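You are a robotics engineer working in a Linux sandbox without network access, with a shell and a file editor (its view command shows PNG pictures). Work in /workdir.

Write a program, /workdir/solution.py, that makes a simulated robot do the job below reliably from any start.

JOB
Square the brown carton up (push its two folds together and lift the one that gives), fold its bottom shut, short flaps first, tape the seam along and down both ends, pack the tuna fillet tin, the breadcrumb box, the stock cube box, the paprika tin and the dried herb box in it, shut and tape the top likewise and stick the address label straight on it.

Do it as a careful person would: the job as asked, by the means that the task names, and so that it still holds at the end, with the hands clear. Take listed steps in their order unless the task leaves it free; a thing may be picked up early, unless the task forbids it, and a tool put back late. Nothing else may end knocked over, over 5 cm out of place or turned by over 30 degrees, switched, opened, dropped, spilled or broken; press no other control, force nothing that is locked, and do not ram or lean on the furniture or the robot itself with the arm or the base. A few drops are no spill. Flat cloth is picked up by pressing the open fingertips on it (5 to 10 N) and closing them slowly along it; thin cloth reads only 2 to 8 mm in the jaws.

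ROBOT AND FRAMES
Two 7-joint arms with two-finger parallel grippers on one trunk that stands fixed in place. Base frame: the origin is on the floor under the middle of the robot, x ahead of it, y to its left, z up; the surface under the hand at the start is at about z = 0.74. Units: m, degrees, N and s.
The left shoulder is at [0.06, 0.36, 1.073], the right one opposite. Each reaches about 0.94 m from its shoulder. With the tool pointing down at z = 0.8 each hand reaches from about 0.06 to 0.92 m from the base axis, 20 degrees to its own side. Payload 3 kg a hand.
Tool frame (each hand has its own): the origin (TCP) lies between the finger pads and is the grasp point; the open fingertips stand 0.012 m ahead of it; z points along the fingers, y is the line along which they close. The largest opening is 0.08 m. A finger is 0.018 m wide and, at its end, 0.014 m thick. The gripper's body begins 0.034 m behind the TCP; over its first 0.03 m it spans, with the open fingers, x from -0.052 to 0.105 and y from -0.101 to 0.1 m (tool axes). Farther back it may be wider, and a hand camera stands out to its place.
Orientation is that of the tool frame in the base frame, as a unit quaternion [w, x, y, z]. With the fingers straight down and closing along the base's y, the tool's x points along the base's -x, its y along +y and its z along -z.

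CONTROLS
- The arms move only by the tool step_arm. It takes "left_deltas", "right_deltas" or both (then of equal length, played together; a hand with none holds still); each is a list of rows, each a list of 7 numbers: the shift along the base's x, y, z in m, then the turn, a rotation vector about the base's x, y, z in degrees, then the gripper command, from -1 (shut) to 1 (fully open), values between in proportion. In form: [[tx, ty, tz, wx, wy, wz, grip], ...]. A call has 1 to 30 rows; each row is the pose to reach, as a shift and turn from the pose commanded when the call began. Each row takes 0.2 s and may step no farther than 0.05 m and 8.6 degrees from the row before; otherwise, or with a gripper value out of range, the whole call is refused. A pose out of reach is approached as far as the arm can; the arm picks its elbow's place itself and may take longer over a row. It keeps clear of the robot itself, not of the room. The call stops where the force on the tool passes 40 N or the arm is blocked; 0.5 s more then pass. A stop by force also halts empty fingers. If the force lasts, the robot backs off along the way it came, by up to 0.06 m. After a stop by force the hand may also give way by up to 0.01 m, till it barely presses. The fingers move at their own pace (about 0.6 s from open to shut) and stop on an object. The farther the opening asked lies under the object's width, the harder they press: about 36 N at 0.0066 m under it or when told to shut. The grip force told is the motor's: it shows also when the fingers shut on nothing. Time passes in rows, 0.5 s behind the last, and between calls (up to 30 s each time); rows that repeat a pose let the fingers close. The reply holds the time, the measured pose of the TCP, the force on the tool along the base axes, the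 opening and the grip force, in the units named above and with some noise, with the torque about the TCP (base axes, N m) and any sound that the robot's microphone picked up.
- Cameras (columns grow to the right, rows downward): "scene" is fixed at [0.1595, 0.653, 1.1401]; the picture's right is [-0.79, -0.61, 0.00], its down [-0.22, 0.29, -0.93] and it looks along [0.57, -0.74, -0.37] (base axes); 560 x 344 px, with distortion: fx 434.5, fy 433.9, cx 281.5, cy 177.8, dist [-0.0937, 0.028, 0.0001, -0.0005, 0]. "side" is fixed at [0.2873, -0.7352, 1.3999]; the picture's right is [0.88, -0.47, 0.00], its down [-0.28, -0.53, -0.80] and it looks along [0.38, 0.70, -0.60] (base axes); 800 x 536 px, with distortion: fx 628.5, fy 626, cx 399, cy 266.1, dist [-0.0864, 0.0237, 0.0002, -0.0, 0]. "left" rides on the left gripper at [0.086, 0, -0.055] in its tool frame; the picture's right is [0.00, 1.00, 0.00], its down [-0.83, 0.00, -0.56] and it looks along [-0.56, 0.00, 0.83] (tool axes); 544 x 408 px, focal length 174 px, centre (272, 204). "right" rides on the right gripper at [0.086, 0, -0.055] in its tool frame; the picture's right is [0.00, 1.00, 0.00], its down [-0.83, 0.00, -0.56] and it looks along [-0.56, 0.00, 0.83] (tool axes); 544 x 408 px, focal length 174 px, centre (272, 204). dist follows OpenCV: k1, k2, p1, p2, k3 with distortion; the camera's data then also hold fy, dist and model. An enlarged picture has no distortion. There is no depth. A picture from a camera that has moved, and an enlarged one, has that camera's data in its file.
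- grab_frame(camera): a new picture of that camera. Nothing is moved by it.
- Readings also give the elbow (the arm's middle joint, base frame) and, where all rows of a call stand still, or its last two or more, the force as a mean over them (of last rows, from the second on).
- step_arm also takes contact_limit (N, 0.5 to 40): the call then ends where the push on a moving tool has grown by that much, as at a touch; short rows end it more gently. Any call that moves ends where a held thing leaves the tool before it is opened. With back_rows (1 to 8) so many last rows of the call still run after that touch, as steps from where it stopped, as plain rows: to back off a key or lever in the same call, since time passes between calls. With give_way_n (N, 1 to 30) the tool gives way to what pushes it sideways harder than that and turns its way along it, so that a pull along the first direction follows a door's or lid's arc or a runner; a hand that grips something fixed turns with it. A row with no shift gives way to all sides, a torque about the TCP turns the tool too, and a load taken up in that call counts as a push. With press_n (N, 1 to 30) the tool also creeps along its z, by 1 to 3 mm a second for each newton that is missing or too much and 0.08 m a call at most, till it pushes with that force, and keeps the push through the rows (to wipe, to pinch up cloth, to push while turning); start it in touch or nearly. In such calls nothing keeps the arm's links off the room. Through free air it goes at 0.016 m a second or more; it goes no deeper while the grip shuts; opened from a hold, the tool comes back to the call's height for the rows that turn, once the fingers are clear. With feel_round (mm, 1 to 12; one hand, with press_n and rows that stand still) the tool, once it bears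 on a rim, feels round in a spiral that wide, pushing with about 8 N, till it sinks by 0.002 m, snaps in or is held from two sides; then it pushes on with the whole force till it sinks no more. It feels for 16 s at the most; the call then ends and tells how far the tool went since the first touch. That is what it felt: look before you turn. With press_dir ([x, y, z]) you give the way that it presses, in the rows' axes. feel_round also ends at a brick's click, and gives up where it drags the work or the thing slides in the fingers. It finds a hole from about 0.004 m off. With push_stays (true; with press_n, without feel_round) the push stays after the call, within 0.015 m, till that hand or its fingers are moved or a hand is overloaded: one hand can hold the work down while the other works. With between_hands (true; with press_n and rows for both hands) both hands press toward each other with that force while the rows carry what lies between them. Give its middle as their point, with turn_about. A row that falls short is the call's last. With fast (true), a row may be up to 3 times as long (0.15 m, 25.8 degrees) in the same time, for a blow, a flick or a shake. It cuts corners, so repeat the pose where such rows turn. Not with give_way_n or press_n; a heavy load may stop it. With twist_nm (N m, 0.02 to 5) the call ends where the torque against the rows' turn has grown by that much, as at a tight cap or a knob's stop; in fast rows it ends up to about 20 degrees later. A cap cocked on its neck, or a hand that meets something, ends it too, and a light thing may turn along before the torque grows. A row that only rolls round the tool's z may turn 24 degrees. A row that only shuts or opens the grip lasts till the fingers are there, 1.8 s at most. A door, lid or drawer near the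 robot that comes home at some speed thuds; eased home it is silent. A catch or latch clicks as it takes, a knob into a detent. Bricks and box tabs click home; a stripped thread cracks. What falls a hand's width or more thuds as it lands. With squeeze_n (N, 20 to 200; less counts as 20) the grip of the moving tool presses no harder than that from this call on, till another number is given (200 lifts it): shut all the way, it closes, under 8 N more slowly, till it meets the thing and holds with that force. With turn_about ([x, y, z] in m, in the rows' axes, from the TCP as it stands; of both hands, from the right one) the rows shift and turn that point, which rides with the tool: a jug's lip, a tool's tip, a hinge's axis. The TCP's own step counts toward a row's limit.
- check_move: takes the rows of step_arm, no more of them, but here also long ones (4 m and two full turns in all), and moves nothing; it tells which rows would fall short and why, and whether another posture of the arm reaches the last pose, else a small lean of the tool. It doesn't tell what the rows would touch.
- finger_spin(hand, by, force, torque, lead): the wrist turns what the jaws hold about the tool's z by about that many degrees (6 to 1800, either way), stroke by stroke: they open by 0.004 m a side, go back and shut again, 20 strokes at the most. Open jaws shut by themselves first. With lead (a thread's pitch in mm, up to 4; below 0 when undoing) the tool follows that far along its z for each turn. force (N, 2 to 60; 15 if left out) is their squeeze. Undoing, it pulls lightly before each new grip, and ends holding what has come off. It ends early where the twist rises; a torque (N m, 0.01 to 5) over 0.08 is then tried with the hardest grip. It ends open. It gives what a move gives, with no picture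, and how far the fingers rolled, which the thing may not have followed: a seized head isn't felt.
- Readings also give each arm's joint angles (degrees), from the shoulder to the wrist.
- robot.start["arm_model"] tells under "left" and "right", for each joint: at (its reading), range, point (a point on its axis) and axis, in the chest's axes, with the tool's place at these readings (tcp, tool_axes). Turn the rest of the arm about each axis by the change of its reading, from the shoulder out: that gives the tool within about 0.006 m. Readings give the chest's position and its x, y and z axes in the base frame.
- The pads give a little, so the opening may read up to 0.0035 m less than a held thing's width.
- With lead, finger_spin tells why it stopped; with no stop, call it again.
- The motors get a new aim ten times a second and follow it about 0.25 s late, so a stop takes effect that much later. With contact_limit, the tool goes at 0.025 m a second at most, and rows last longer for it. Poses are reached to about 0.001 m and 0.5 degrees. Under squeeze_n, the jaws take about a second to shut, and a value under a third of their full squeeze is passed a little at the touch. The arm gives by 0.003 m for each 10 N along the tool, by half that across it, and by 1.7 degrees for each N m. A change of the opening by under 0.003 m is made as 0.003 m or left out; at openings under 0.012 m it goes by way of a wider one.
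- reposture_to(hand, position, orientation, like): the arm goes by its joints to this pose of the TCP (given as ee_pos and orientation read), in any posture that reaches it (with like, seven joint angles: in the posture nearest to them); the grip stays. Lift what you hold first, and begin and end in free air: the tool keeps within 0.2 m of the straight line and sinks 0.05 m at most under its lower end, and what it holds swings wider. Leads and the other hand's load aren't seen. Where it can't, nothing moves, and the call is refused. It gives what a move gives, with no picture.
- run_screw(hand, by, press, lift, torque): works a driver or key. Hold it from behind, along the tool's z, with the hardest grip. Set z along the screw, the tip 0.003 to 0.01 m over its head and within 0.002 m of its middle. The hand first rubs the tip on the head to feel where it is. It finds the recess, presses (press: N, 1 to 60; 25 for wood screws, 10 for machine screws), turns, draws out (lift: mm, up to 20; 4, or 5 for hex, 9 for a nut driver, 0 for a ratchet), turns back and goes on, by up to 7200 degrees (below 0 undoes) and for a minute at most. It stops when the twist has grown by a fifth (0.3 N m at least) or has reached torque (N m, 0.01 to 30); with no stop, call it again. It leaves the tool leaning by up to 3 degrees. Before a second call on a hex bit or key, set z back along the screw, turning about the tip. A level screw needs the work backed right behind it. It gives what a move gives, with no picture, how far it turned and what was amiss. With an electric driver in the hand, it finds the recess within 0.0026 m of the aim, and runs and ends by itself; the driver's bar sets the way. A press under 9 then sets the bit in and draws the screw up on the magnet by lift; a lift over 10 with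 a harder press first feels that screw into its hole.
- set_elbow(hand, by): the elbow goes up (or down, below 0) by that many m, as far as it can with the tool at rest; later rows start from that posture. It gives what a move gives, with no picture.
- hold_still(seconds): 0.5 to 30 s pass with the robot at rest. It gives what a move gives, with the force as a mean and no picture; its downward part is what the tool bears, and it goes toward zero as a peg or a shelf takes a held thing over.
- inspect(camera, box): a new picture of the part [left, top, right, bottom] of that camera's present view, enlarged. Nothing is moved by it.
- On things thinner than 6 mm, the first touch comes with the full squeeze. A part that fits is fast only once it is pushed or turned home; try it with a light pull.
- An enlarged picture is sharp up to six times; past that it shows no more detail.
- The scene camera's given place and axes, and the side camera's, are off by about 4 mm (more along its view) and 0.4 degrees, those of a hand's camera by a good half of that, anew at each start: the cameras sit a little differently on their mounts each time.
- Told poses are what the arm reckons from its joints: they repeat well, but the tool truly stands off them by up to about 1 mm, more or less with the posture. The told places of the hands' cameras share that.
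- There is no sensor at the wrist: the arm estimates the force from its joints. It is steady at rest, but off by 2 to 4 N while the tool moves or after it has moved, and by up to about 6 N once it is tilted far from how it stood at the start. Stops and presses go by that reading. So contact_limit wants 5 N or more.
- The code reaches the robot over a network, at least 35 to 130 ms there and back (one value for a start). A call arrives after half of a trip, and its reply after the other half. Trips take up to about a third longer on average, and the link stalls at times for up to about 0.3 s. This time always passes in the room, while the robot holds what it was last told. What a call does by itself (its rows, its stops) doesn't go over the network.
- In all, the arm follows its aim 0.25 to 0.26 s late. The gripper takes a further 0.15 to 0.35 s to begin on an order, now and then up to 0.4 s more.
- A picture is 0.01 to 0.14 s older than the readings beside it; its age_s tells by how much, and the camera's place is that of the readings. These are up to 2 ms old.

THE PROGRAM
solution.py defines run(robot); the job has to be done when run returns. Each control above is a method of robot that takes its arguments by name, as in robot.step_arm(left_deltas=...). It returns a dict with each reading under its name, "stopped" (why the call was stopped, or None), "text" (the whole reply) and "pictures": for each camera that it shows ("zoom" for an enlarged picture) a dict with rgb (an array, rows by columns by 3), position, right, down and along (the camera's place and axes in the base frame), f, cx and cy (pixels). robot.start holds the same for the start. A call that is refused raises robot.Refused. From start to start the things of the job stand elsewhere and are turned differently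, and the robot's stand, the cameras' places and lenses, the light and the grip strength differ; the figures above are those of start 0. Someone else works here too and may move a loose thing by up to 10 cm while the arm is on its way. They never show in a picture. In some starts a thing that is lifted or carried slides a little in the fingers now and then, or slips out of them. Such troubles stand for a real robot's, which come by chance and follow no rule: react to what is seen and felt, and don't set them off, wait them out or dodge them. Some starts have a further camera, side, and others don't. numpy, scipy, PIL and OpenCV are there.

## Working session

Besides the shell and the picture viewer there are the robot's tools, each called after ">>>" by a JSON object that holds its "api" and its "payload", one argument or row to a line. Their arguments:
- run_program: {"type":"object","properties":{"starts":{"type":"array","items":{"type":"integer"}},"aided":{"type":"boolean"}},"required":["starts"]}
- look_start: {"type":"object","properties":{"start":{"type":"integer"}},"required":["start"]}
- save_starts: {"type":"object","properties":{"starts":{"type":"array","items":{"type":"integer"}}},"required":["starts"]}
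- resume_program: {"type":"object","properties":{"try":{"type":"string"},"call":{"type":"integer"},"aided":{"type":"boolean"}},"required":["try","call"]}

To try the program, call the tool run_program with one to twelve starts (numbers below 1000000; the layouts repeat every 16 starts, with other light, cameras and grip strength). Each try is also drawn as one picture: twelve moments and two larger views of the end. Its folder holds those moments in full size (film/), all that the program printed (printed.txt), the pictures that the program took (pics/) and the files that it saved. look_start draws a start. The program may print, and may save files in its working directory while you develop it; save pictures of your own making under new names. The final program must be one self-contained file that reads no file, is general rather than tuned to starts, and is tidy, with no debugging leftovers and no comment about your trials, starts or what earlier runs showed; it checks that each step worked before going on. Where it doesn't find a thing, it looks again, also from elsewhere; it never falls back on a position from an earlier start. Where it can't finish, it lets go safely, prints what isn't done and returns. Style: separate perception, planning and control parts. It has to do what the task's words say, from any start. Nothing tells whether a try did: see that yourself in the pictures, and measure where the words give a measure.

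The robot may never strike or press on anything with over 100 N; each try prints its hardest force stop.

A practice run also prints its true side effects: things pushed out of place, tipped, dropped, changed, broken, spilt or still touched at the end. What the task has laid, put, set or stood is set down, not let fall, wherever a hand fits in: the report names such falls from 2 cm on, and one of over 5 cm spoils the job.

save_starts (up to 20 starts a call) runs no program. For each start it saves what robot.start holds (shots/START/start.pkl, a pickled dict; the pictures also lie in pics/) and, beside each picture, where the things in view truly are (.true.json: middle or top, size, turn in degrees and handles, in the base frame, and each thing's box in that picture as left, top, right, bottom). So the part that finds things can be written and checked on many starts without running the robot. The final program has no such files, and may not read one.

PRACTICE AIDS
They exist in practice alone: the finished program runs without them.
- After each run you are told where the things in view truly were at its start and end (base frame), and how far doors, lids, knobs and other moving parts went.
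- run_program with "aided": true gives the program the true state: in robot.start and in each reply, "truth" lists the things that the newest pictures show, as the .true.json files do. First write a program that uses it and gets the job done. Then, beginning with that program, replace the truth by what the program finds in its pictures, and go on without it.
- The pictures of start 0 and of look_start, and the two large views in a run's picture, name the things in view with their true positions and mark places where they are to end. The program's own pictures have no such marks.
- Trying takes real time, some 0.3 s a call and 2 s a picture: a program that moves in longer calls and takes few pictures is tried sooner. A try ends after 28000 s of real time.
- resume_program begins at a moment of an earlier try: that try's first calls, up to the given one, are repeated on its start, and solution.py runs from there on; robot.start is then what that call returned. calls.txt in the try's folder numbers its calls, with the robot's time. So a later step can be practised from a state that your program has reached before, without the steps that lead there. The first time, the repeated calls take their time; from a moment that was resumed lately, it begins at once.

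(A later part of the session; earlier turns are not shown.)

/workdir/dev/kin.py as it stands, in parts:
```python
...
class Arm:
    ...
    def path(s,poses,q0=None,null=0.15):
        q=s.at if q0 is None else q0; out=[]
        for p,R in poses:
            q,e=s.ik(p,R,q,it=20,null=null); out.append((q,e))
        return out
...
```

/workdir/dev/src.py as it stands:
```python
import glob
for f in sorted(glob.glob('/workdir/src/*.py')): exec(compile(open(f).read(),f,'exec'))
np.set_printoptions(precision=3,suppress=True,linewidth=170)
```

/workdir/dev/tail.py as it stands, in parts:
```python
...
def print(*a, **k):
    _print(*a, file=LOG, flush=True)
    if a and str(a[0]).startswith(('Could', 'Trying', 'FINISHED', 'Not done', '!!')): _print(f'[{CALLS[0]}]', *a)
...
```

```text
truly, at the end (base frame, m): brown carton middle [0.633, -0.238, 0.789], turned 2.0 degrees; tuna fillet tin middle [0.689, -0.313, 0.763], turned -178.0 degrees; brown carton inside top [0.635, -0.315, 0.75], turned 2.0 degrees; breadcrumb box middle [0.583, -0.316, 0.766], turned 1.0 degrees; stock cube box middle [0.634, -0.366, 0.757], turned -179.0 degrees; paprika tin middle [0.64, -0.326, 0.793], turned 90.0 degrees; dried herb box middle [0.631, -0.263, 0.758], turned -178.0 degrees; address label middle [0.634, -0.285, 0.837], turned -89.0 degrees; brown carton back top flap middle [0.632, -0.354, 0.835], turned to 90.0 degrees (shut 90.0, open 0.0); brown carton front top flap middle [0.634, -0.277, 0.835], turned to 90.2 degrees (shut 90.0, open 0.0); brown carton right top flap middle [0.707, -0.312, 0.831], turned to 89.9 degrees (shut 90.0, open 0.0); brown carton left top flap middle [0.559, -0.318, 0.831], turned to 89.9 degrees (shut 90.0, open 0.0); brown carton back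 wall middle [0.634, -0.392, 0.789], turned to 88.8 degrees (shut 90.0, open 0.0); brown carton right wall middle [0.745, -0.312, 0.789], turned to 91.2 degrees (shut 90.0, open 0.0); brown carton left wall middle [0.521, -0.318, 0.789], turned to 91.2 degrees (shut 90.0, open 0.0); brown carton back bottom flap middle [0.632, -0.354, 0.744], turned to 90.0 degrees (shut 90.0, open 0.0)
truly, parts that move: brown carton back bottom flap turns from 90 (shut) to 0 (open) degrees: 0 at the start, -86.5 to 90.3 on the way, 90 at the end; brown carton front bottom flap turns from 90 (shut) to 0 (open) degrees: 0 at the start, -88.7 to 90.3 on the way, 90 at the end; brown carton right bottom flap turns from 90 (shut) to 0 (open) degrees: -0 at the start, -0 to 119.9 on the way, 89.7 at the end; brown carton left bottom flap turns from 90 (shut) to 0 (open) degrees: 0 at the start, 0 to 119.5 on the way, 89.7 at the end; brown carton back wall turns from 90 (shut) to 0 (open) degrees: 178 at the start, 45 to 178 on the way, 88.8 at the end; brown carton right wall turns from 90 (shut) to 0 (open) degrees: 2 at the start, 2 to 135 on the way, 91.2 at the end; brown carton left wall turns from 90 (shut) to 0 (open) degrees: 2 at the start, 2 to 91.4 on the way, 91.2 at the end; brown carton back top flap turns from 90 (shut) to 0 (open) degrees: 0 at the start, -162.6 to 90.3 on the way, 90 at the end
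Trying again: stopped in row 1 (right hand): the held thing left the tool; the commanded pose is now the measured one.
The carton is packed, taped and labelled.

start 189: the program ran to its end; ended at 985 s after 477 calls; force stops 0; side effects: none; picture: runs/120_start189/film.png
truly, at the start (base frame, m): brown carton middle [0.752, -0.209, 0.744], turned -93.0 degrees; tuna fillet tin middle [0.575, 0.111, 0.753], turned -83.0 degrees; brown carton inside top [0.713, -0.207, 0.82], turned -93.0 degrees; breadcrumb box middle [0.672, 0.137, 0.756], turned -65.0 degrees; stock cube box middle [0.71, 0.022, 0.752], turned -50.0 degrees; paprika tin middle [0.608, -0.023, 0.755], turned 4.0 degrees; dried herb box middle [0.78, 0.153, 0.753], turned -176.0 degrees; address label middle [0.84, 0.001, 0.815], turned -101.0 degrees; slim hot pepper tuna can middle [0.605, 0.263, 0.768], turned -65.0 degrees; slim sweet corn tuna can middle [0.688, 0.263, 0.768], turned -65.0 degrees; slim sweet corn tuna can middle [0.605, 0.345, 0.768], turned -125.0 degrees; slim sweet pepper tuna can middle [0.688, 0.345, 0.768], turned -45.0 degrees; slim sweet pepper tuna can middle [0.771, 0.263, 0.768], turned -125.0 degrees; slim hot pepper tuna can middle [0.771, 0.345, 0.768], turned -45.0 degrees; slim hot pepper tuna can middle [0.854, 0.263, 0.768], turned -125.0 degrees; header sign middle [0.735, 0.42, 0.778], turned -180.0 degrees
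truly, at the end (base frame, m): brown carton middle [0.635, -0.22, 0.789], turned 1.0 degrees; tuna fillet tin middle [0.69, -0.298, 0.763], turned -180.0 degrees; brown carton inside top [0.635, -0.297, 0.75], turned 1.0 degrees; breadcrumb box middle [0.578, -0.298, 0.765], turned 1.0 degrees; stock cube box middle [0.635, -0.347, 0.757], turned 0.0 degrees; paprika tin middle [0.638, -0.308, 0.794], turned 91.0 degrees; dried herb box middle [0.633, -0.244, 0.758], turned -179.0 degrees; address label middle [0.636, -0.266, 0.837], turned -90.0 degrees; brown carton back top flap middle [0.633, -0.335, 0.835], turned to 90.0 degrees (shut 90.0, open 0.0); brown carton front top flap middle [0.635, -0.258, 0.835], turned to 90.3 degrees (shut 90.0, open 0.0); brown carton right top flap middle [0.708, -0.295, 0.831], turned to 90.0 degrees (shut 90.0, open 0.0); brown carton left top flap middle [0.561, -0.298, 0.831], turned to 90.0 degrees (shut 90.0, open 0.0); brown carton back wall middle [0.634, -0.374, 0.789], turned to 89.1 degrees (shut 90.0, open 0.0); brown carton right wall middle [0.746, -0.296, 0.789], turned to 90.9 degrees (shut 90.0, open 0.0); brown carton left wall middle [0.522, -0.298, 0.789], turned to 90.9 degrees (shut 90.0, open 0.0); brown carton back bottom flap middle [0.633, -0.335, 0.744], turned to 90.0 degrees (shut 90.0, open 0.0)
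truly, parts that move: brown carton back bottom flap turns from 90 (shut) to 0 (open) degrees: 0 at the start, -87.6 to 90.3 on the way, 90 at the end; brown carton right bottom flap turns from 90 (shut) to 0 (open) degrees: -0 at the start, -0 to 120.8 on the way, 89.7 at the end; brown carton front bottom flap turns from 90 (shut) to 0 (open) degrees: 0 at the start, -89.3 to 90.3 on the way, 90 at the end; brown carton left bottom flap turns from 90 (shut) to 0 (open) degrees: 0 at the start, 0 to 120.2 on the way, 89.7 at the end; brown carton back wall turns from 90 (shut) to 0 (open) degrees: 178 at the start, 45 to 178 on the way, 89.1 at the end; brown carton left wall turns from 90 (shut) to 0 (open) degrees: 2 at the start, 2 to 91.1 on the way, 90.9 at the end; brown carton right wall turns from 90 (shut) to 0 (open) degrees: 2 at the start, 2 to 135 on the way, 90.9 at the end; brown carton back top flap turns from 90 (shut) to 0 (open) degrees: 0 at the start, -161.1 to 90.3 on the way, 90 at the end
The carton is packed, taped and labelled.

start 190: the program ran to its end; ended at 1008 s after 484 calls; force stops 0; side effects: none; picture: runs/120_start190/film.png
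truly, at the start (base frame, m): brown carton middle [0.692, -0.336, 0.744], turned -90.0 degrees; tuna fillet tin middle [0.591, 0.018, 0.753], turned -126.0 degrees; brown carton inside top [0.652, -0.336, 0.82], turned -90.0 degrees; breadcrumb box middle [0.708, 0.046, 0.756], turned -103.0 degrees; stock cube box middle [0.546, -0.128, 0.752], turned -86.0 degrees; paprika tin middle [0.61, -0.102, 0.755], turned 83.0 degrees; dried herb box middle [0.75, -0.07, 0.753], turned -74.0 degrees; address label middle [0.838, -0.078, 0.815], turned -103.0 degrees; slim hot pepper tuna can middle [0.605, 0.163, 0.768], turned -65.0 degrees; slim sweet corn tuna can middle [0.605, 0.245, 0.768], turned -125.0 degrees; slim sweet corn tuna can middle [0.688, 0.163, 0.768], turned -65.0 degrees; brown carton back bottom flap middle [0.609, -0.486, 0.753], turned to 0.0 degrees (shut 90.0, open 0.0); slim sweet pepper tuna can middle [0.688, 0.245, 0.768], turned -45.0 degrees; brown carton front bottom flap middle [0.608, -0.336, 0.744], turned to 0.0 degrees (shut 90.0, open 0.0); brown carton left bottom flap middle [0.612, -0.301, 0.75], turned to 0.0 degrees (shut 90.0, open 0.0); brown carton right bottom flap middle [0.613, -0.521, 0.746], turned to -0.0 degrees (shut 90.0, open 0.0)
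truly, at the end (base frame, m): brown carton middle [0.635, -0.235, 0.789], turned 1.0 degrees; tuna fillet tin middle [0.691, -0.31, 0.763], turned -179.0 degrees; brown carton inside top [0.637, -0.312, 0.75], turned 1.0 degrees; breadcrumb box middle [0.585, -0.312, 0.766], turned 1.0 degrees; stock cube box middle [0.636, -0.363, 0.757], turned -179.0 degrees; paprika tin middle [0.641, -0.322, 0.793], turned 90.0 degrees; dried herb box middle [0.632, -0.259, 0.758], turned 1.0 degrees; address label middle [0.638, -0.282, 0.837], turned -89.0 degrees; brown carton front top flap middle [0.636, -0.273, 0.835], turned to 90.3 degrees (shut 90.0, open 0.0); brown carton back top flap middle [0.635, -0.35, 0.835], turned to 90.0 degrees (shut 90.0, open 0.0); brown carton right top flap middle [0.709, -0.309, 0.831], turned to 90.0 degrees (shut 90.0, open 0.0); brown carton left top flap middle [0.562, -0.314, 0.831], turned to 90.0 degrees (shut 90.0, open 0.0); brown carton back wall middle [0.636, -0.389, 0.789], turned to 88.9 degrees (shut 90.0, open 0.0); brown carton right wall middle [0.747, -0.309, 0.789], turned to 91.1 degrees (shut 90.0, open 0.0); brown carton left wall middle [0.524, -0.314, 0.789], turned to 91.1 degrees (shut 90.0, open 0.0); brown carton front bottom flap middle [0.636, -0.273, 0.744], turned to 90.0 degrees (shut 90.0, open 0.0)
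truly, parts that move: brown carton back bottom flap turns from 90 (shut) to 0 (open) degrees: 0 at the start, -88.2 to 90.3 on the way, 90 at the end; brown carton front bottom flap turns from 90 (shut) to 0 (open) degrees: 0 at the start, -88.5 to 90.3 on the way, 90 at the end; brown carton left bottom flap turns from 90 (shut) to 0 (open) degrees: 0 at the start, 0 to 120.4 on the way, 89.7 at the end; brown carton right bottom flap turns from 90 (shut) to 0 (open) degrees: -0 at the start, -0 to 120.6 on the way, 89.7 at the end; brown carton left wall turns from 90 (shut) to 0 (open) degrees: 2 at the start, 2 to 91.3 on the way, 91.1 at the end; brown carton back wall turns from 90 (shut) to 0 (open) degrees: 178 at the start, 45 to 178 on the way, 88.9 at the end; brown carton right wall turns from 90 (shut) to 0 (open) degrees: 2 at the start, 2 to 135 on the way, 91.1 at the end; brown carton back top flap turns from 90 (shut) to 0 (open) degrees: 0 at the start, -162.7 to 90.3 on the way, 90 at the end
The carton is packed, taped and labelled.

start 191: the program ran to its end; ended at 1085 s after 507 calls; force stops 0; side effects: none; picture: runs/120_start191/film.png
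truly, at the start (base frame, m): brown carton middle [0.701, -0.223, 0.744], turned -95.0 degrees; tuna fillet tin middle [0.57, 0.141, 0.753], turned -54.0 degrees; brown carton inside top [0.662, -0.22, 0.82], turned -95.0 degrees; breadcrumb box middle [0.759, 0.144, 0.756], turned 14.0 degrees; stock cube box middle [0.573, -0.024, 0.752], turned 66.0 degrees; paprika tin middle [0.655, -0.015, 0.755], turned 88.0 degrees; dried herb box middle [0.714, 0.023, 0.753], turned -86.0 degrees; address label middle [0.819, 0.014, 0.815], turned -77.0 degrees; brown carton back bottom flap middle [0.604, -0.365, 0.753], turned to 0.0 degrees (shut 90.0, open 0.0); brown carton right bottom flap middle [0.605, -0.4, 0.746], turned to -0.0 degrees (shut 90.0, open 0.0); slim sweet corn tuna can middle [0.688, 0.263, 0.768], turned -65.0 degrees; slim hot pepper tuna can middle [0.605, 0.263, 0.768], turned -65.0 degrees; slim sweet pepper tuna can middle [0.771, 0.263, 0.768], turned -125.0 degrees; brown carton back wall middle [0.688, -0.372, 0.753], turned to 178.0 degrees (shut 90.0, open 0.0); brown carton right wall middle [0.684, -0.408, 0.746], turned to 2.0 degrees (shut 90.0, open 0.0); brown carton front bottom flap middle [0.618, -0.215, 0.744], turned to 0.0 degrees (shut 90.0, open 0.0)
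truly, at the end (base frame, m): brown carton middle [0.636, -0.217, 0.789], turned 2.0 degrees; tuna fillet tin middle [0.687, -0.294, 0.763], turned 2.0 degrees; brown carton inside top [0.638, -0.293, 0.75], turned 2.0 degrees; breadcrumb box middle [0.587, -0.296, 0.766], turned -179.0 degrees; stock cube box middle [0.636, -0.346, 0.759], turned 1.0 degrees; paprika tin middle [0.644, -0.306, 0.793], turned 91.0 degrees; dried herb box middle [0.634, -0.243, 0.758], turned -178.0 degrees; address label middle [0.637, -0.265, 0.837], turned -89.0 degrees; brown carton back top flap middle [0.634, -0.332, 0.835], turned to 90.0 degrees (shut 90.0, open 0.0); brown carton front top flap middle [0.637, -0.255, 0.835], turned to 90.3 degrees (shut 90.0, open 0.0); brown carton right top flap middle [0.709, -0.29, 0.831], turned to 90.0 degrees (shut 90.0, open 0.0); brown carton left top flap middle [0.562, -0.297, 0.831], turned to 90.0 degrees (shut 90.0, open 0.0); brown carton back wall middle [0.635, -0.37, 0.789], turned to 87.9 degrees (shut 90.0, open 0.0); brown carton right wall middle [0.747, -0.291, 0.789], turned to 92.1 degrees (shut 90.0, open 0.0); brown carton left wall middle [0.524, -0.297, 0.789], turned to 92.1 degrees (shut 90.0, open 0.0); brown carton back bottom flap middle [0.634, -0.332, 0.744], turned to 90.0 degrees (shut 90.0, open 0.0)
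truly, parts that move: brown carton back bottom flap turns from 90 (shut) to 0 (open) degrees: 0 at the start, -87 to 90.3 on the way, 90 at the end; brown carton right bottom flap turns from 90 (shut) to 0 (open) degrees: -0 at the start, -0 to 119.5 on the way, 89.7 at the end; brown carton back wall turns from 90 (shut) to 0 (open) degrees: 178 at the start, 45 to 178 on the way, 87.9 at the end; brown carton right wall turns from 90 (shut) to 0 (open) degrees: 2 at the start, 2 to 135 on the way, 92.1 at the end; brown carton front bottom flap turns from 90 (shut) to 0 (open) degrees: 0 at the start, -87.3 to 90.3 on the way, 90 at the end; brown carton left bottom flap turns from 90 (shut) to 0 (open) degrees: 0 at the start, 0 to 119.9 on the way, 89.7 at the end; brown carton left wall turns from 90 (shut) to 0 (open) degrees: 2 at the start, 2 to 92.2 on the way, 92.1 at the end; brown carton right top flap turns from 90 (shut) to 0 (open) degrees: -0 at the start, -0 to 121.2 on the way, 90 at the end
The carton is packed, taped and labelled.

start 192: the program ran to its end; ended at 1129 s after 530 calls; force stops 0; side effects: none; picture: runs/120_start192/film.png
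truly, at the start (base frame, m): brown carton middle [0.739, -0.123, 0.744], turned -105.0 degrees; tuna fillet tin middle [0.571, 0.208, 0.753], turned 135.0 degrees; brown carton inside top [0.701, -0.114, 0.82], turned -105.0 degrees; breadcrumb box middle [0.733, 0.211, 0.756], turned 93.0 degrees; stock cube box middle [0.557, 0.097, 0.752], turned -92.0 degrees; paprika tin middle [0.637, 0.083, 0.755], turned -93.0 degrees; dried herb box middle [0.75, 0.069, 0.753], turned -89.0 degrees; address label middle [0.843, 0.167, 0.815], turned -107.0 degrees; brown carton back bottom flap middle [0.62, -0.247, 0.753], turned to 0.0 degrees (shut 90.0, open 0.0); brown carton right bottom flap middle [0.615, -0.282, 0.746], turned to -0.0 degrees (shut 90.0, open 0.0); brown carton front bottom flap middle [0.658, -0.102, 0.744], turned to 0.0 degrees (shut 90.0, open 0.0); brown carton back wall middle [0.702, -0.269, 0.753], turned to 178.0 degrees (shut 90.0, open 0.0); brown carton left bottom flap middle [0.671, -0.069, 0.75], turned to 0.0 degrees (shut 90.0, open 0.0); stepped side middle [0.735, 0.61, 0.835], turned 0.0 degrees; brown carton right wall middle [0.693, -0.303, 0.746], turned to 2.0 degrees (shut 90.0, open 0.0); slim sweet corn tuna can middle [0.605, 0.445, 0.768], turned -125.0 degrees
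truly, at the end (base frame, m): brown carton middle [0.631, -0.116, 0.789], turned 1.0 degrees; tuna fillet tin middle [0.687, -0.193, 0.763], turned -179.0 degrees; brown carton inside top [0.633, -0.192, 0.75], turned 1.0 degrees; breadcrumb box middle [0.577, -0.194, 0.765], turned -179.0 degrees; stock cube box middle [0.633, -0.246, 0.757], turned -180.0 degrees; paprika tin middle [0.636, -0.203, 0.794], turned -89.0 degrees; dried herb box middle [0.63, -0.142, 0.758], turned 1.0 degrees; address label middle [0.634, -0.164, 0.837], turned -89.0 degrees; brown carton back top flap middle [0.632, -0.231, 0.835], turned to 90.0 degrees (shut 90.0, open 0.0); brown carton front top flap middle [0.632, -0.154, 0.835], turned to 90.3 degrees (shut 90.0, open 0.0); brown carton right top flap middle [0.706, -0.191, 0.831], turned to 90.0 degrees (shut 90.0, open 0.0); brown carton left top flap middle [0.558, -0.194, 0.831], turned to 89.9 degrees (shut 90.0, open 0.0); brown carton back wall middle [0.633, -0.269, 0.789], turned to 89.6 degrees (shut 90.0, open 0.0); brown carton right wall middle [0.744, -0.191, 0.789], turned to 90.3 degrees (shut 90.0, open 0.0); brown carton left wall middle [0.52, -0.195, 0.789], turned to 90.3 degrees (shut 90.0, open 0.0); brown carton back bottom flap middle [0.632, -0.231, 0.744], turned to 90.0 degrees (shut 90.0, open 0.0)
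truly, parts that move: brown carton back bottom flap turns from 90 (shut) to 0 (open) degrees: 0 at the start, -87.2 to 90.3 on the way, 90 at the end; brown carton right bottom flap turns from 90 (shut) to 0 (open) degrees: -0 at the start, -0 to 119 on the way, 89.7 at the end; brown carton front bottom flap turns from 90 (shut) to 0 (open) degrees: 0 at the start, -88.3 to 90.3 on the way, 90 at the end; brown carton back wall turns from 90 (shut) to 0 (open) degrees: 178 at the start, 45 to 178 on the way, 89.6 at the end; brown carton left bottom flap turns from 90 (shut) to 0 (open) degrees: 0 at the start, 0 to 119.9 on the way, 89.7 at the end; brown carton right wall turns from 90 (shut) to 0 (open) degrees: 2 at the start, 2 to 135 on the way, 90.3 at the end; brown carton right top flap turns from 90 (shut) to 0 (open) degrees: -0 at the start, -0 to 119.8 on the way, 90 at the end; brown carton back top flap turns from 90 (shut) to 0 (open) degrees: 0 at the start, -164.8 to 90.3 on the way, 90 at the end
The carton is packed, taped and labelled.

start 193: the program ran to its end; ended at 1114 s after 534 calls; force stops 0; side effects: none; picture: runs/120_start193/film.png
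truly, at the start (base frame, m): brown carton middle [0.673, -0.211, 0.744], turned -84.0 degrees; tuna fillet tin middle [0.571, 0.124, 0.753], turned -96.0 degrees; brown carton inside top [0.634, -0.215, 0.82], turned -84.0 degrees; breadcrumb box middle [0.705, 0.107, 0.756], turned -94.0 degrees; stock cube box middle [0.563, -0.001, 0.752], turned -91.0 degrees; paprika tin middle [0.633, 0.008, 0.755], turned -75.0 degrees; dried herb box middle [0.736, 0.013, 0.753], turned -85.0 degrees; address label middle [0.839, 0.1, 0.815], turned -114.0 degrees; brown carton back bottom flap middle [0.605, -0.368, 0.753], turned to 0.0 degrees (shut 90.0, open 0.0); brown carton right bottom flap middle [0.612, -0.403, 0.746], turned to -0.0 degrees (shut 90.0, open 0.0); brown carton front bottom flap middle [0.59, -0.219, 0.744], turned to 0.0 degrees (shut 90.0, open 0.0); slim sweet corn tuna can middle [0.688, 0.263, 0.768], turned -65.0 degrees; slim hot pepper tuna can middle [0.605, 0.263, 0.768], turned -65.0 degrees; brown carton back wall middle [0.688, -0.36, 0.753], turned to 178.0 degrees (shut 90.0, open 0.0); brown carton left bottom flap middle [0.59, -0.184, 0.75], turned to 0.0 degrees (shut 90.0, open 0.0); brown carton right wall middle [0.692, -0.395, 0.746], turned to 2.0 degrees (shut 90.0, open 0.0)
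truly, at the end (base frame, m): brown carton middle [0.634, -0.218, 0.789], turned 1.0 degrees; tuna fillet tin middle [0.685, -0.295, 0.763], turned 1.0 degrees; brown carton inside top [0.635, -0.294, 0.75], turned 1.0 degrees; breadcrumb box middle [0.58, -0.296, 0.765], turned 1.0 degrees; stock cube box middle [0.635, -0.347, 0.757], turned -180.0 degrees; paprika tin middle [0.638, -0.304, 0.794], turned -89.0 degrees; dried herb box middle [0.632, -0.244, 0.758], turned -178.0 degrees; address label middle [0.64, -0.263, 0.837], turned -89.0 degrees; brown carton back top flap middle [0.635, -0.333, 0.835], turned to 90.0 degrees (shut 90.0, open 0.0); brown carton front top flap middle [0.634, -0.256, 0.835], turned to 90.2 degrees (shut 90.0, open 0.0); brown carton right top flap middle [0.709, -0.293, 0.831], turned to 89.9 degrees (shut 90.0, open 0.0); brown carton left top flap middle [0.561, -0.296, 0.831], turned to 89.9 degrees (shut 90.0, open 0.0); brown carton back wall middle [0.636, -0.371, 0.789], turned to 90.1 degrees (shut 90.0, open 0.0); brown carton right wall middle [0.747, -0.293, 0.789], turned to 89.9 degrees (shut 90.0, open 0.0); brown carton left wall middle [0.523, -0.296, 0.789], turned to 89.9 degrees (shut 90.0, open 0.0); brown carton back bottom flap middle [0.635, -0.333, 0.744], turned to 90.0 degrees (shut 90.0, open 0.0)
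truly, parts that move: brown carton back bottom flap turns from 90 (shut) to 0 (open) degrees: 0 at the start, -87.9 to 90.3 on the way, 90 at the end; brown carton right bottom flap turns from 90 (shut) to 0 (open) degrees: -0 at the start, -0 to 120.8 on the way, 89.7 at the end; brown carton front bottom flap turns from 90 (shut) to 0 (open) degrees: 0 at the start, -89 to 90.3 on the way, 90 at the end; brown carton back wall turns from 90 (shut) to 0 (open) degrees: 178 at the start, 45 to 178 on the way, 90.1 at the end; brown carton left bottom flap turns from 90 (shut) to 0 (open) degrees: 0 at the start, 0 to 119.4 on the way, 89.7 at the end; brown carton right wall turns from 90 (shut) to 0 (open) degrees: 2 at the start, 2 to 135 on the way, 89.9 at the end; brown carton left wall turns from 90 (shut) to 0 (open) degrees: 2 at the start, 2 to 90 on the way, 89.9 at the end; brown carton left top flap turns from 90 (shut) to 0 (open) degrees: 0 at the start, 0 to 121 on the way, 89.9 at the end
Trying again: stopped in row 5 (right hand): the held thing left the tool; the commanded pose is now the measured one.
Trying again: stopped in row 5 (right hand): the held thing left the tool; the commanded pose is now the measured one.
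The carton is packed, taped and labelled.

start 194: the program ran to its end; ended at 1040 s after 499 calls; force stops 0; side effects: none; picture: runs/120_start194/film.png
truly, at the start (base frame, m): brown carton middle [0.71, -0.24, 0.744], turned -57.0 degrees; tuna fillet tin middle [0.567, 0.155, 0.753], turned 94.0 degrees; brown carton inside top [0.677, -0.262, 0.82], turned -57.0 degrees; breadcrumb box middle [0.68, 0.085, 0.756], turned -113.0 degrees; stock cube box middle [0.661, -0.015, 0.752], turned 171.0 degrees; paprika tin middle [0.803, 0.175, 0.755], turned 84.0 degrees; dried herb box middle [0.556, 0.008, 0.753], turned 7.0 degrees; address label middle [0.785, 0.039, 0.815], turned -101.0 degrees; slim hot pepper tuna can middle [0.605, 0.263, 0.768], turned -65.0 degrees; brown carton left bottom flap middle [0.624, -0.254, 0.75], turned to 0.0 degrees (shut 90.0, open 0.0); brown carton front bottom flap middle [0.639, -0.286, 0.744], turned to 0.0 degrees (shut 90.0, open 0.0); brown carton back bottom flap middle [0.72, -0.412, 0.753], turned to 0.0 degrees (shut 90.0, open 0.0); brown carton left wall middle [0.691, -0.211, 0.75], turned to 2.0 degrees (shut 90.0, open 0.0); slim sweet corn tuna can middle [0.688, 0.263, 0.768], turned -65.0 degrees; slim sweet corn tuna can middle [0.605, 0.345, 0.768], turned -125.0 degrees; brown carton back wall middle [0.791, -0.366, 0.753], turned to 178.0 degrees (shut 90.0, open 0.0)
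truly, at the end (base frame, m): brown carton middle [0.637, -0.212, 0.789], turned 1.0 degrees; tuna fillet tin middle [0.691, -0.287, 0.763], turned 1.0 degrees; brown carton inside top [0.639, -0.288, 0.75], turned 1.0 degrees; breadcrumb box middle [0.582, -0.29, 0.765], turned 1.0 degrees; stock cube box middle [0.638, -0.339, 0.757], turned -179.0 degrees; paprika tin middle [0.643, -0.298, 0.794], turned 91.0 degrees; dried herb box middle [0.637, -0.237, 0.758], turned 1.0 degrees; address label middle [0.638, -0.26, 0.837], turned -89.0 degrees; brown carton back top flap middle [0.637, -0.327, 0.835], turned to 90.0 degrees (shut 90.0, open 0.0); brown carton front top flap middle [0.638, -0.25, 0.835], turned to 90.3 degrees (shut 90.0, open 0.0); brown carton right top flap middle [0.711, -0.287, 0.831], turned to 90.0 degrees (shut 90.0, open 0.0); brown carton left top flap middle [0.564, -0.291, 0.831], turned to 90.0 degrees (shut 90.0, open 0.0); brown carton back wall middle [0.637, -0.365, 0.789], turned to 89.0 degrees (shut 90.0, open 0.0); brown carton right wall middle [0.749, -0.287, 0.789], turned to 91.0 degrees (shut 90.0, open 0.0); brown carton left wall middle [0.526, -0.291, 0.789], turned to 91.0 degrees (shut 90.0, open 0.0); brown carton back bottom flap middle [0.637, -0.327, 0.744], turned to 90.0 degrees (shut 90.0, open 0.0)
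truly, parts that move: brown carton left bottom flap turns from 90 (shut) to 0 (open) degrees: 0 at the start, 0 to 120.8 on the way, 89.7 at the end; brown carton front bottom flap turns from 90 (shut) to 0 (open) degrees: 0 at the start, -88.6 to 90.3 on the way, 90 at the end; brown carton back bottom flap turns from 90 (shut) to 0 (open) degrees: 0 at the start, -88.2 to 90.3 on the way, 90 at the end; brown carton left wall turns from 90 (shut) to 0 (open) degrees: 2 at the start, 2 to 135 on the way, 91 at the end; brown carton back wall turns from 90 (shut) to 0 (open) degrees: 178 at the start, 45 to 178 on the way, 89 at the end; brown carton right bottom flap turns from 90 (shut) to 0 (open) degrees: -0 at the start, -0 to 120.5 on the way, 89.7 at the end; brown carton left top flap turns from 90 (shut) to 0 (open) degrees: 0 at the start, 0 to 120 on the way, 90 at the end; brown carton front top flap turns from 90 (shut) to 0 (open) degrees: 0 at the start, -159.8 to 90.3 on the way, 90.3 at the end
The carton is packed, taped and labelled.
```

```bash
cd /workdir; cmp solution.py solution_120.py && echo same; ls runs/120_start184 runs/120_start184/film; ls runs/120_start184/pics | head -8; ls runs/120_start184/pics | wc -l; head -5 runs/120_start184/calls.txt; cat dev/t_tabs2.py; python - <<'EOF'
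import cv2,numpy as np
ims=[]
for s in [172]+list(range(184,195)):
    im=cv2.imread(f'/workdir/runs/120_start{s}/film.png')[600:,:640]
    ims.append(cv2.putText(cv2.resize(im,(512,320)),str(s),(5,310),0,0.8,(0,255,255),2))
cv2.imwrite('/workdir/v/a.png',np.vstack([np.hstack(ims[i:i+3]) for i in range(0,12,3)]))
EOF
```

```text
same
runs/120_start184:
calls.txt
film
film.png
pics
printed.txt
solution.py

runs/120_start184/film:
00_0s.png
01_42s.png
02_82s.png
03_108s.png
04_160s.png
05_233s.png
06_330s.png
07_466s.png
08_649s.png
09_762s.png
10_894s.png
11_1026s.png
000_left.json
000_left.png
000_right.json
000_right.png
000_scene.json
000_scene.png
000_side.json
000_side.png
188
1 2.4 s step_arm
2 2.4 s grab_frame
3 2.6 s grab_frame
4 6.6 s step_arm
5 6.7 s inspect
from src import *
import pickle,glob,re,sys
from multiprocessing import Pool
def one(run):
    try: D=pickle.load(open(run+'/data.pkl','rb'))
    except Exception: return run+' -'
    L=open(run+'/log.txt').read(); out=[]
    loc=[(int(m[1]),[float(x) for x in m.groups()[1:]]) for m in re.finditer(r'LOCATE \[(\d+)\] seen \(([-\d.]+),([-\d.]+)\) yaw ([-\d.]+) skew ([-\d.]+)',L)]
    for d in D:
        if d['who'][-1]!='looks_taped': continue
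        c=[v for n,v in loc if n<d['call']][-1]
        carton=Carton(*c,on_flaps=d['pose'][0][2]>0.96,flaps=(90,)*4); name='near' if d['pose'][0][0]<carton.x else 'far'
        v=View(d['picture'],d['gains'],d['mount'])
        middle,outward,_,_=carton.wall(name); hs=np.arange(0.036,-0.042,-0.001)
        lane,*sides=across_strip(v,v.warm,middle+outward*BOARD/2+np.outer(hs,Z),carton.slant)
        on=lane-np.max(sides,axis=0)>0.05
        k=np.argmin(on) if not on.all() else len(on)-1
        out.append(f"{name}:{(carton.lid[2]-middle[2]-hs[k])*1000:.0f}")
    return run.split('/')[-1]+' '+' '.join(out)
runs=sum([sorted(glob.glob(f'/workdir/runs/{p}*')) for p in sys.argv[1:]],[])
with Pool(6) as p: print('\n'.join(p.map(one,runs)))
```

View /workdir/v/a.png

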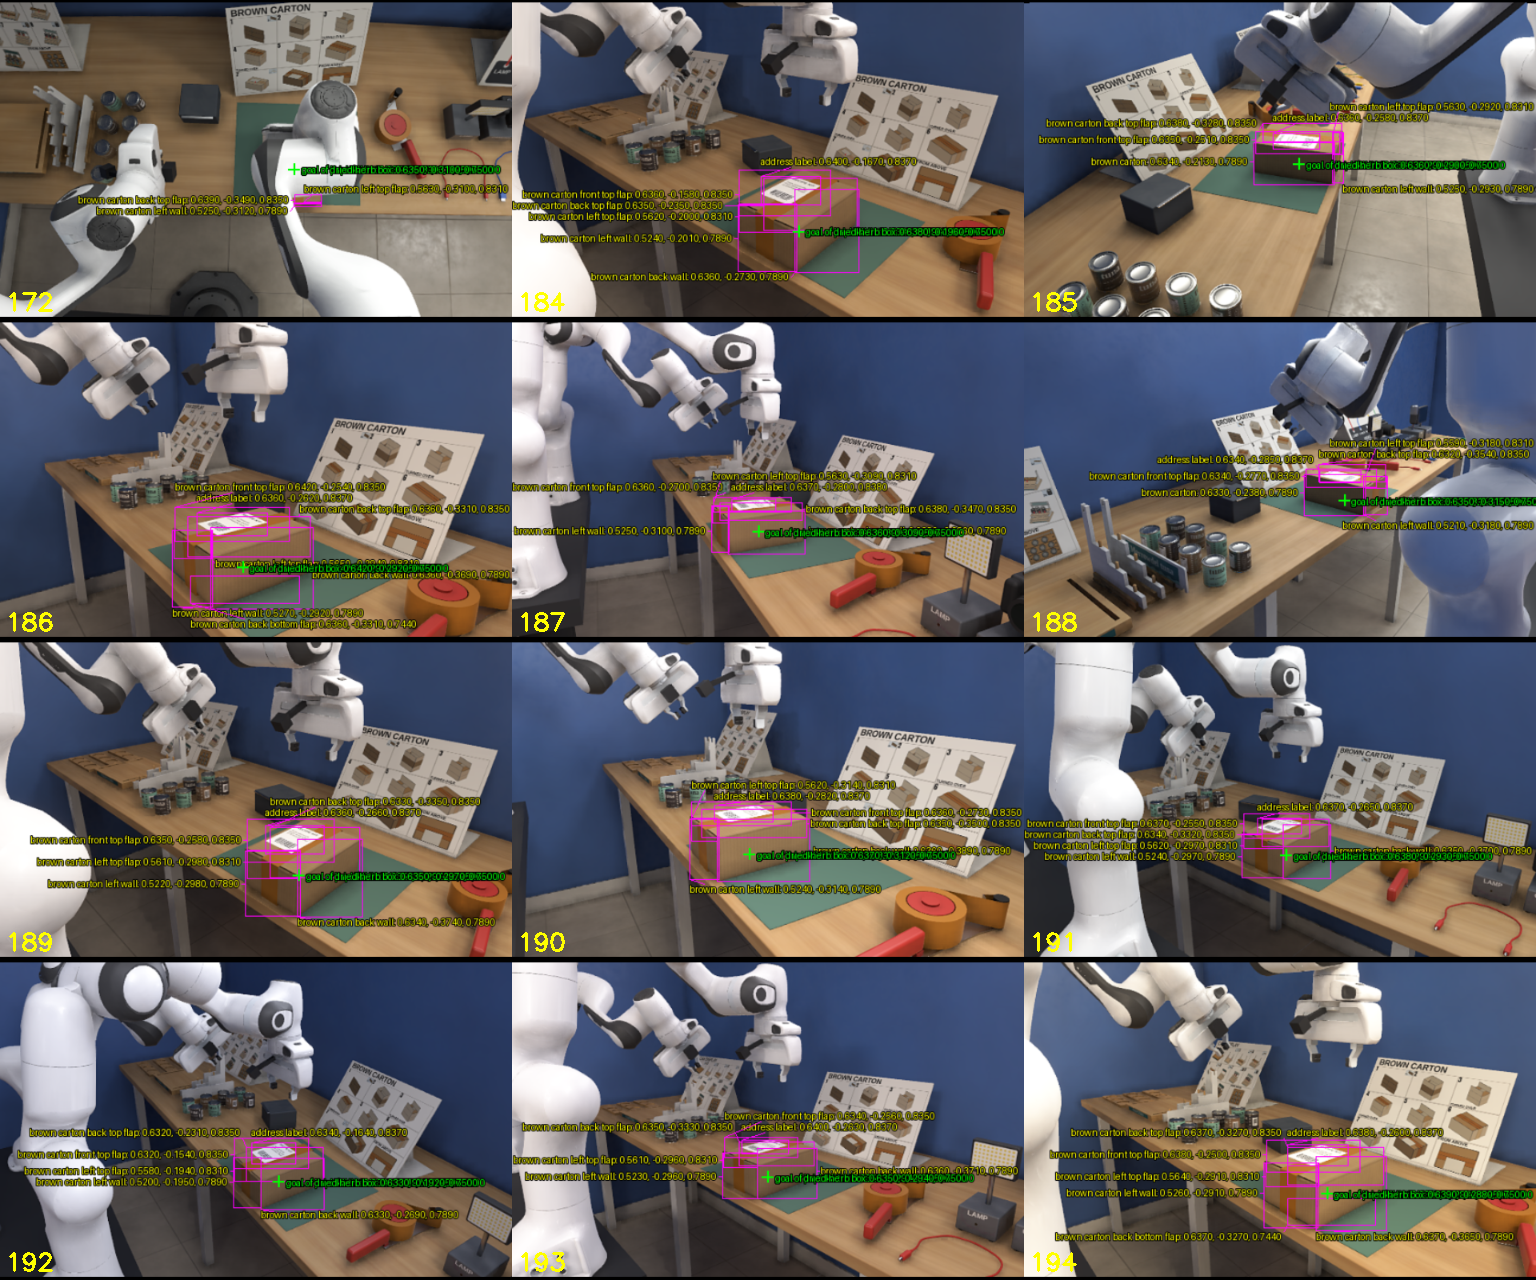

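```bash
cd /workdir; cmp solution.py solution_120.py && echo same; ls runs | grep '^120' ; ls runs/120_start172/pics | grep -i zoom | grep png; ls runs/120_start184/pics | grep -i zoom | grep png; cat runs/120_start172/printed.txt | tail -40
```

```text
same
120_start172
120_start184
120_start185
120_start186
120_start187
120_start188
120_start189
120_start190
120_start191
120_start192
120_start193
120_start194
006_zoom.png
007_zoom.png
009_zoom.png
012_zoom.png
014_zoom.png
022_zoom.png
030_zoom.png
048_zoom.png
049_zoom.png
067_zoom.png
068_zoom.png
071_zoom.png
072_zoom.png
081_zoom.png
082_zoom.png
094_zoom.png
095_zoom.png
106_zoom.png
107_zoom.png
126_zoom.png
129_zoom.png
131_zoom.png
214_zoom.png
216_zoom.png
217_zoom.png
221_zoom.png
224_zoom.png
243_zoom.png
244_zoom.png
253_zoom.png
254_zoom.png
259_zoom.png
263_zoom.png
275_zoom.png
278_zoom.png
282_zoom.png
295_zoom.png
298_zoom.png
311_zoom.png
315_zoom.png
317_zoom.png
325_zoom.png
327_zoom.png
335_zoom.png
337_zoom.png
348_zoom.png
352_zoom.png
363_zoom.png
366_zoom.png
369_zoom.png
377_zoom.png
380_zoom.png
385_zoom.png
389_zoom.png
392_zoom.png
399_zoom.png
402_zoom.png
406_zoom.png
418_zoom.png
421_zoom.png
424_zoom.png
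431_zoom.png
433_zoom.png
440_zoom.png
443_zoom.png
454_zoom.png
457_zoom.png
469_zoom.png
472_zoom.png
473_zoom.png
482_zoom.png
483_zoom.png
493_zoom.png
494_zoom.png
513_zoom.png
515_zoom.png
517_zoom.png
566_zoom.png
568_zoom.png
570_zoom.png
648_zoom.png
650_zoom.png
651_zoom.png
654_zoom.png
657_zoom.png
661_zoom.png
675_zoom.png
685_zoom.png
006_zoom.png
007_zoom.png
009_zoom.png
012_zoom.png
014_zoom.png
022_zoom.png
040_zoom.png
041_zoom.png
059_zoom.png
060_zoom.png
063_zoom.png
064_zoom.png
073_zoom.png
074_zoom.png
086_zoom.png
087_zoom.png
098_zoom.png
099_zoom.png
119_zoom.png
121_zoom.png
123_zoom.png
153_zoom.png
156_zoom.png
158_zoom.png
239_zoom.png
241_zoom.png
242_zoom.png
246_zoom.png
249_zoom.png
268_zoom.png
269_zoom.png
277_zoom.png
278_zoom.png
283_zoom.png
287_zoom.png
299_zoom.png
302_zoom.png
304_zoom.png
317_zoom.png
320_zoom.png
324_zoom.png
335_zoom.png
340_zoom.png
343_zoom.png
354_zoom.png
358_zoom.png
360_zoom.png
373_zoom.png
375_zoom.png
387_zoom.png
391_zoom.png
392_zoom.png
401_zoom.png
402_zoom.png
412_zoom.png
413_zoom.png
432_zoom.png
434_zoom.png
436_zoom.png
514_zoom.png
516_zoom.png
517_zoom.png
520_zoom.png
523_zoom.png
526_zoom.png
542_zoom.png
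552_zoom.png
Trying again: stopped in row 4 (left hand): the held thing left the tool; the commanded pose is now the measured one.
Trying again: the fingers land on something.
Trying again: stopped in row 5 (right hand): the held thing left the tool; the commanded pose is now the measured one.
Trying again: the tape does not take.
The carton is packed, taped and labelled.
```

```bash
cd /workdir; for d in runs/120_start*; do [ -d $d ] && { echo "== $d"; cat $d/printed.txt | cut -c1-160 | tail -14; }; done
```

```text
== runs/120_start172
Trying again: stopped in row 4 (left hand): the held thing left the tool; the commanded pose is now the measured one.
Trying again: the fingers land on something.
Trying again: stopped in row 5 (right hand): the held thing left the tool; the commanded pose is now the measured one.
Trying again: the tape does not take.
The carton is packed, taped and labelled.
== runs/120_start184
Trying again: the tape gun has slipped.
The carton is packed, taped and labelled.
== runs/120_start185
Trying again: the fingers shut on nothing.
The carton is packed, taped and labelled.
== runs/120_start186
Trying again: stopped in row 4 (right hand): the held thing left the tool; the commanded pose is now the measured one.
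Trying again: stopped in row 14 (left hand): the held thing left the tool; the commanded pose is now the measured one.
The carton is packed, taped and labelled.
== runs/120_start187
The carton is packed, taped and labelled.
== runs/120_start188
Trying again: stopped in row 1 (right hand): the held thing left the tool; the commanded pose is now the measured one.
The carton is packed, taped and labelled.
== runs/120_start189
The carton is packed, taped and labelled.
== runs/120_start190
The carton is packed, taped and labelled.
== runs/120_start191
The carton is packed, taped and labelled.
== runs/120_start192
The carton is packed, taped and labelled.
== runs/120_start193
Trying again: stopped in row 5 (right hand): the held thing left the tool; the commanded pose is now the measured one.
Trying again: stopped in row 5 (right hand): the held thing left the tool; the commanded pose is now the measured one.
The carton is packed, taped and labelled.
== runs/120_start194
The carton is packed, taped and labelled.
```

```bash
cd /workdir; grep -n "end_is_taped\|seam_is_taped" solution.py; sed -n "$(grep -n 'def end_is_taped' solution.py | cut -d: -f1),+40p" solution.py; ls runs/120_start184; tail -50 runs/120_start184/calls.txt | cut -c1-140
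```

```text
736:def seam_is_taped(views, carton):
744:def end_is_taped(view, carton, name):
1711:        taped = seam_is_taped(self.views, carton)
1715:            taped &= end_is_taped(self.eyes.zoom("right", wall.corners()), carton, name)
def end_is_taped(view, carton, name):
    middle, outward, _, _ = carton.wall(name)
    lane, *sides = across_strip(view, view.warm, middle + outward * BOARD / 2 + np.outer((0.032, 0.015), Z), carton.slant)
    return np.all(lane - np.max(sides, axis=0) > 0.06)


def lies_in(view, carton, name):
    """Whether the packet of this name shows inside the open carton."""
    cell = 0.004
    floor = grid(np.arange(-0.105, 0.105, cell), np.arange(-0.07, 0.07, cell), 0) @ rotation(Z, carton.yaw).T
    shown = morph(view.share(PACKAGING[name], carton.centre + floor) > 0.5, cv2.MORPH_OPEN, 3)
    return shown.sum() * cell ** 2 > 0.15 * GOODS[name][0] * GOODS[name][1]


# =============================================================================
# Planning
# =============================================================================

Pose = namedtuple("Pose", "point frame opening", defaults=(None, None, None))   # None: as it was
Transfer = namedtuple("Transfer", "room hand grasp release")

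TIP, FINGER = 0.012, 0.009          # the fingertips stand this far ahead, and to either side
OPEN, SHUT = 0.08, 0.0
PLAY = 0.014                        # the fingers open this much wider than what they take
CRUISE = 1.05                       # height at which a hand clears everything
CARRY = 0.90                        # and at which goods pass over the spread flaps
SKIM = 0.025                        # the tape gun is carried this low over the bench, so that a slip does no harm
TAB = 0.045                         # the roller goes this far down the end walls
SHOULDERS = {hand: np.array([0.06, 0.36 * SIDE[hand], 1.073]) for hand in HANDS}
END = LENGTH / 2 + BOARD            # from the carton's middle to the outside of an end wall
PINCH = 0.057                       # from a flap's hinge to where it is pinched
FLAT_SKEW = 2
FLAT_HALF = (LENGTH + WIDTH) / 2


def shifted(pose, shift):
    return pose._replace(point=pose.point + shift)


def tip_at(point, frame, edge, opening=None):
    """The pose that puts one edge of the fingertips (+1: the camera's) on a point."""
calls.txt
film
film.png
pics
printed.txt
solution.py
449 919.7 s step_arm
450 919.7 s grab_frame
451 924.0 s step_arm
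452 924.1 s grab_frame
453 930.7 s step_arm
454 930.8 s grab_frame
455 933.0 s step_arm
456 935.0 s step_arm
457 937.4 s step_arm
458 940.0 s step_arm
459 941.6 s step_arm
460 943.2 s step_arm
461 943.3 s inspect
462 946.9 s step_arm
463 947.0 s inspect
464 947.1 s inspect
465 948.8 s step_arm
466 953.0 s step_arm
467 953.1 s inspect
468 958.3 s step_arm
469 959.9 s step_arm
470 960.0 s inspect
471 965.4 s step_arm
472 970.1 s step_arm
473 970.2 s inspect
474 978.0 s step_arm
475 979.0 s step_arm
476 980.8 s step_arm
477 982.8 s step_arm
478 988.6 s step_arm
479 991.8 s step_arm
480 998.3 s step_arm
481 1000.7 s step_arm
482 1002.3 s step_arm
483 1003.9 s step_arm
484 1005.7 s step_arm
485 1008.0 s step_arm
486 1010.4 s step_arm
487 1011.9 s step_arm
488 1012.0 s inspect
489 1013.8 s step_arm
490 1015.5 s step_arm
491 1017.1 s step_arm
492 1018.4 s step_arm
493 1020.0 s step_arm
494 1021.3 s step_arm
495 1022.9 s step_arm
496 1025.2 s step_arm
497 1026.0 s step_arm
498 1026.1 s inspect
```

```bash
cd /workdir; sed -n 1698,1722p solution.py; cat > /tmp/m.py <<'E'
import glob, json, os, re, cv2, numpy as np
rows=[]
for d in sorted(glob.glob('runs/120_start*/')):
    z=sorted(glob.glob(d+'pics/*_zoom.png'))
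    n=[int(os.path.basename(p)[:3]) for p in z]
    # seam check: pictures k, k+2, k+3 followed by the two end walls
    hits=[i for i in range(len(n)-4) if n[i+1]-n[i]==2 and n[i+2]-n[i+1]==1 and 3<=n[i+3]-n[i+2]<=5 and 3<=n[i+4]-n[i+3]<=5]
    print(d,[(n[i+3],n[i+4]) for i in hits])
    ims=[]
    for i in hits:
        for j in (3,4):
            im=cv2.resize(cv2.imread(z[i+j]),(300,225))
            cv2.putText(im,d[-4:-1]+' '+str(n[i+j]),(4,18),0,0.6,(0,0,255),2)
            ims.append(im)
    while len(ims)<6: ims.append(np.zeros((225,300,3),np.uint8))
    rows.append(np.hstack(ims[:6]))
cv2.imwrite('v/ends1.png',np.vstack(rows[:6])); cv2.imwrite('v/ends2.png',np.vstack(rows[6:]))
E
python /tmp/m.py
```

```text
        self.locate(replace(self.carton, flaps=(90,) * 4), hands=["right"])
        self.take_gun()
        try:
            self.lay_tape()
            return True
        except Stalled as trouble:
            print(f"Trying again: {trouble}.")
            return False
        finally:
            self.put_gun_down()

    def looks_taped(self):
        carton = self.locate(replace(self.carton, flaps=(90,) * 4))
        taped = seam_is_taped(self.views, carton)
        for name in ("near", "far") if taped else ():
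            self.arms.travel({"right": over_end(carton, name)}, carton.lid[2] + 0.15)
            wall = Box(carton.wall(name)[0] + Z * 0.02, carton.yaw, (0.03, WIDTH, DEPTH))
            taped &= end_is_taped(self.eyes.zoom("right", wall.corners()), carton, name)
        self.arms.park("right")
        return taped

    def return_gun(self):
        """If the gun has been moved, see that it lies where it was taken from."""
        for _ in range(3) if self.gun_home else ():
            self.look_for_gun()
runs/120_start172/ [(221, 224), (654, 657)]
runs/120_start184/ [(246, 249), (520, 523)]
runs/120_start185/ [(220, 223), (512, 515)]
runs/120_start186/ [(218, 221), (531, 534)]
runs/120_start187/ [(222, 225), (558, 562)]
runs/120_start188/ [(220, 223), (614, 617)]
runs/120_start189/ [(213, 216), (499, 502)]
runs/120_start190/ [(216, 220), (505, 508)]
runs/120_start191/ [(214, 217), (531, 534)]
runs/120_start192/ [(212, 215), (551, 555)]
runs/120_start193/ [(559, 562)]
runs/120_start194/ [(219, 222), (523, 526)]
```

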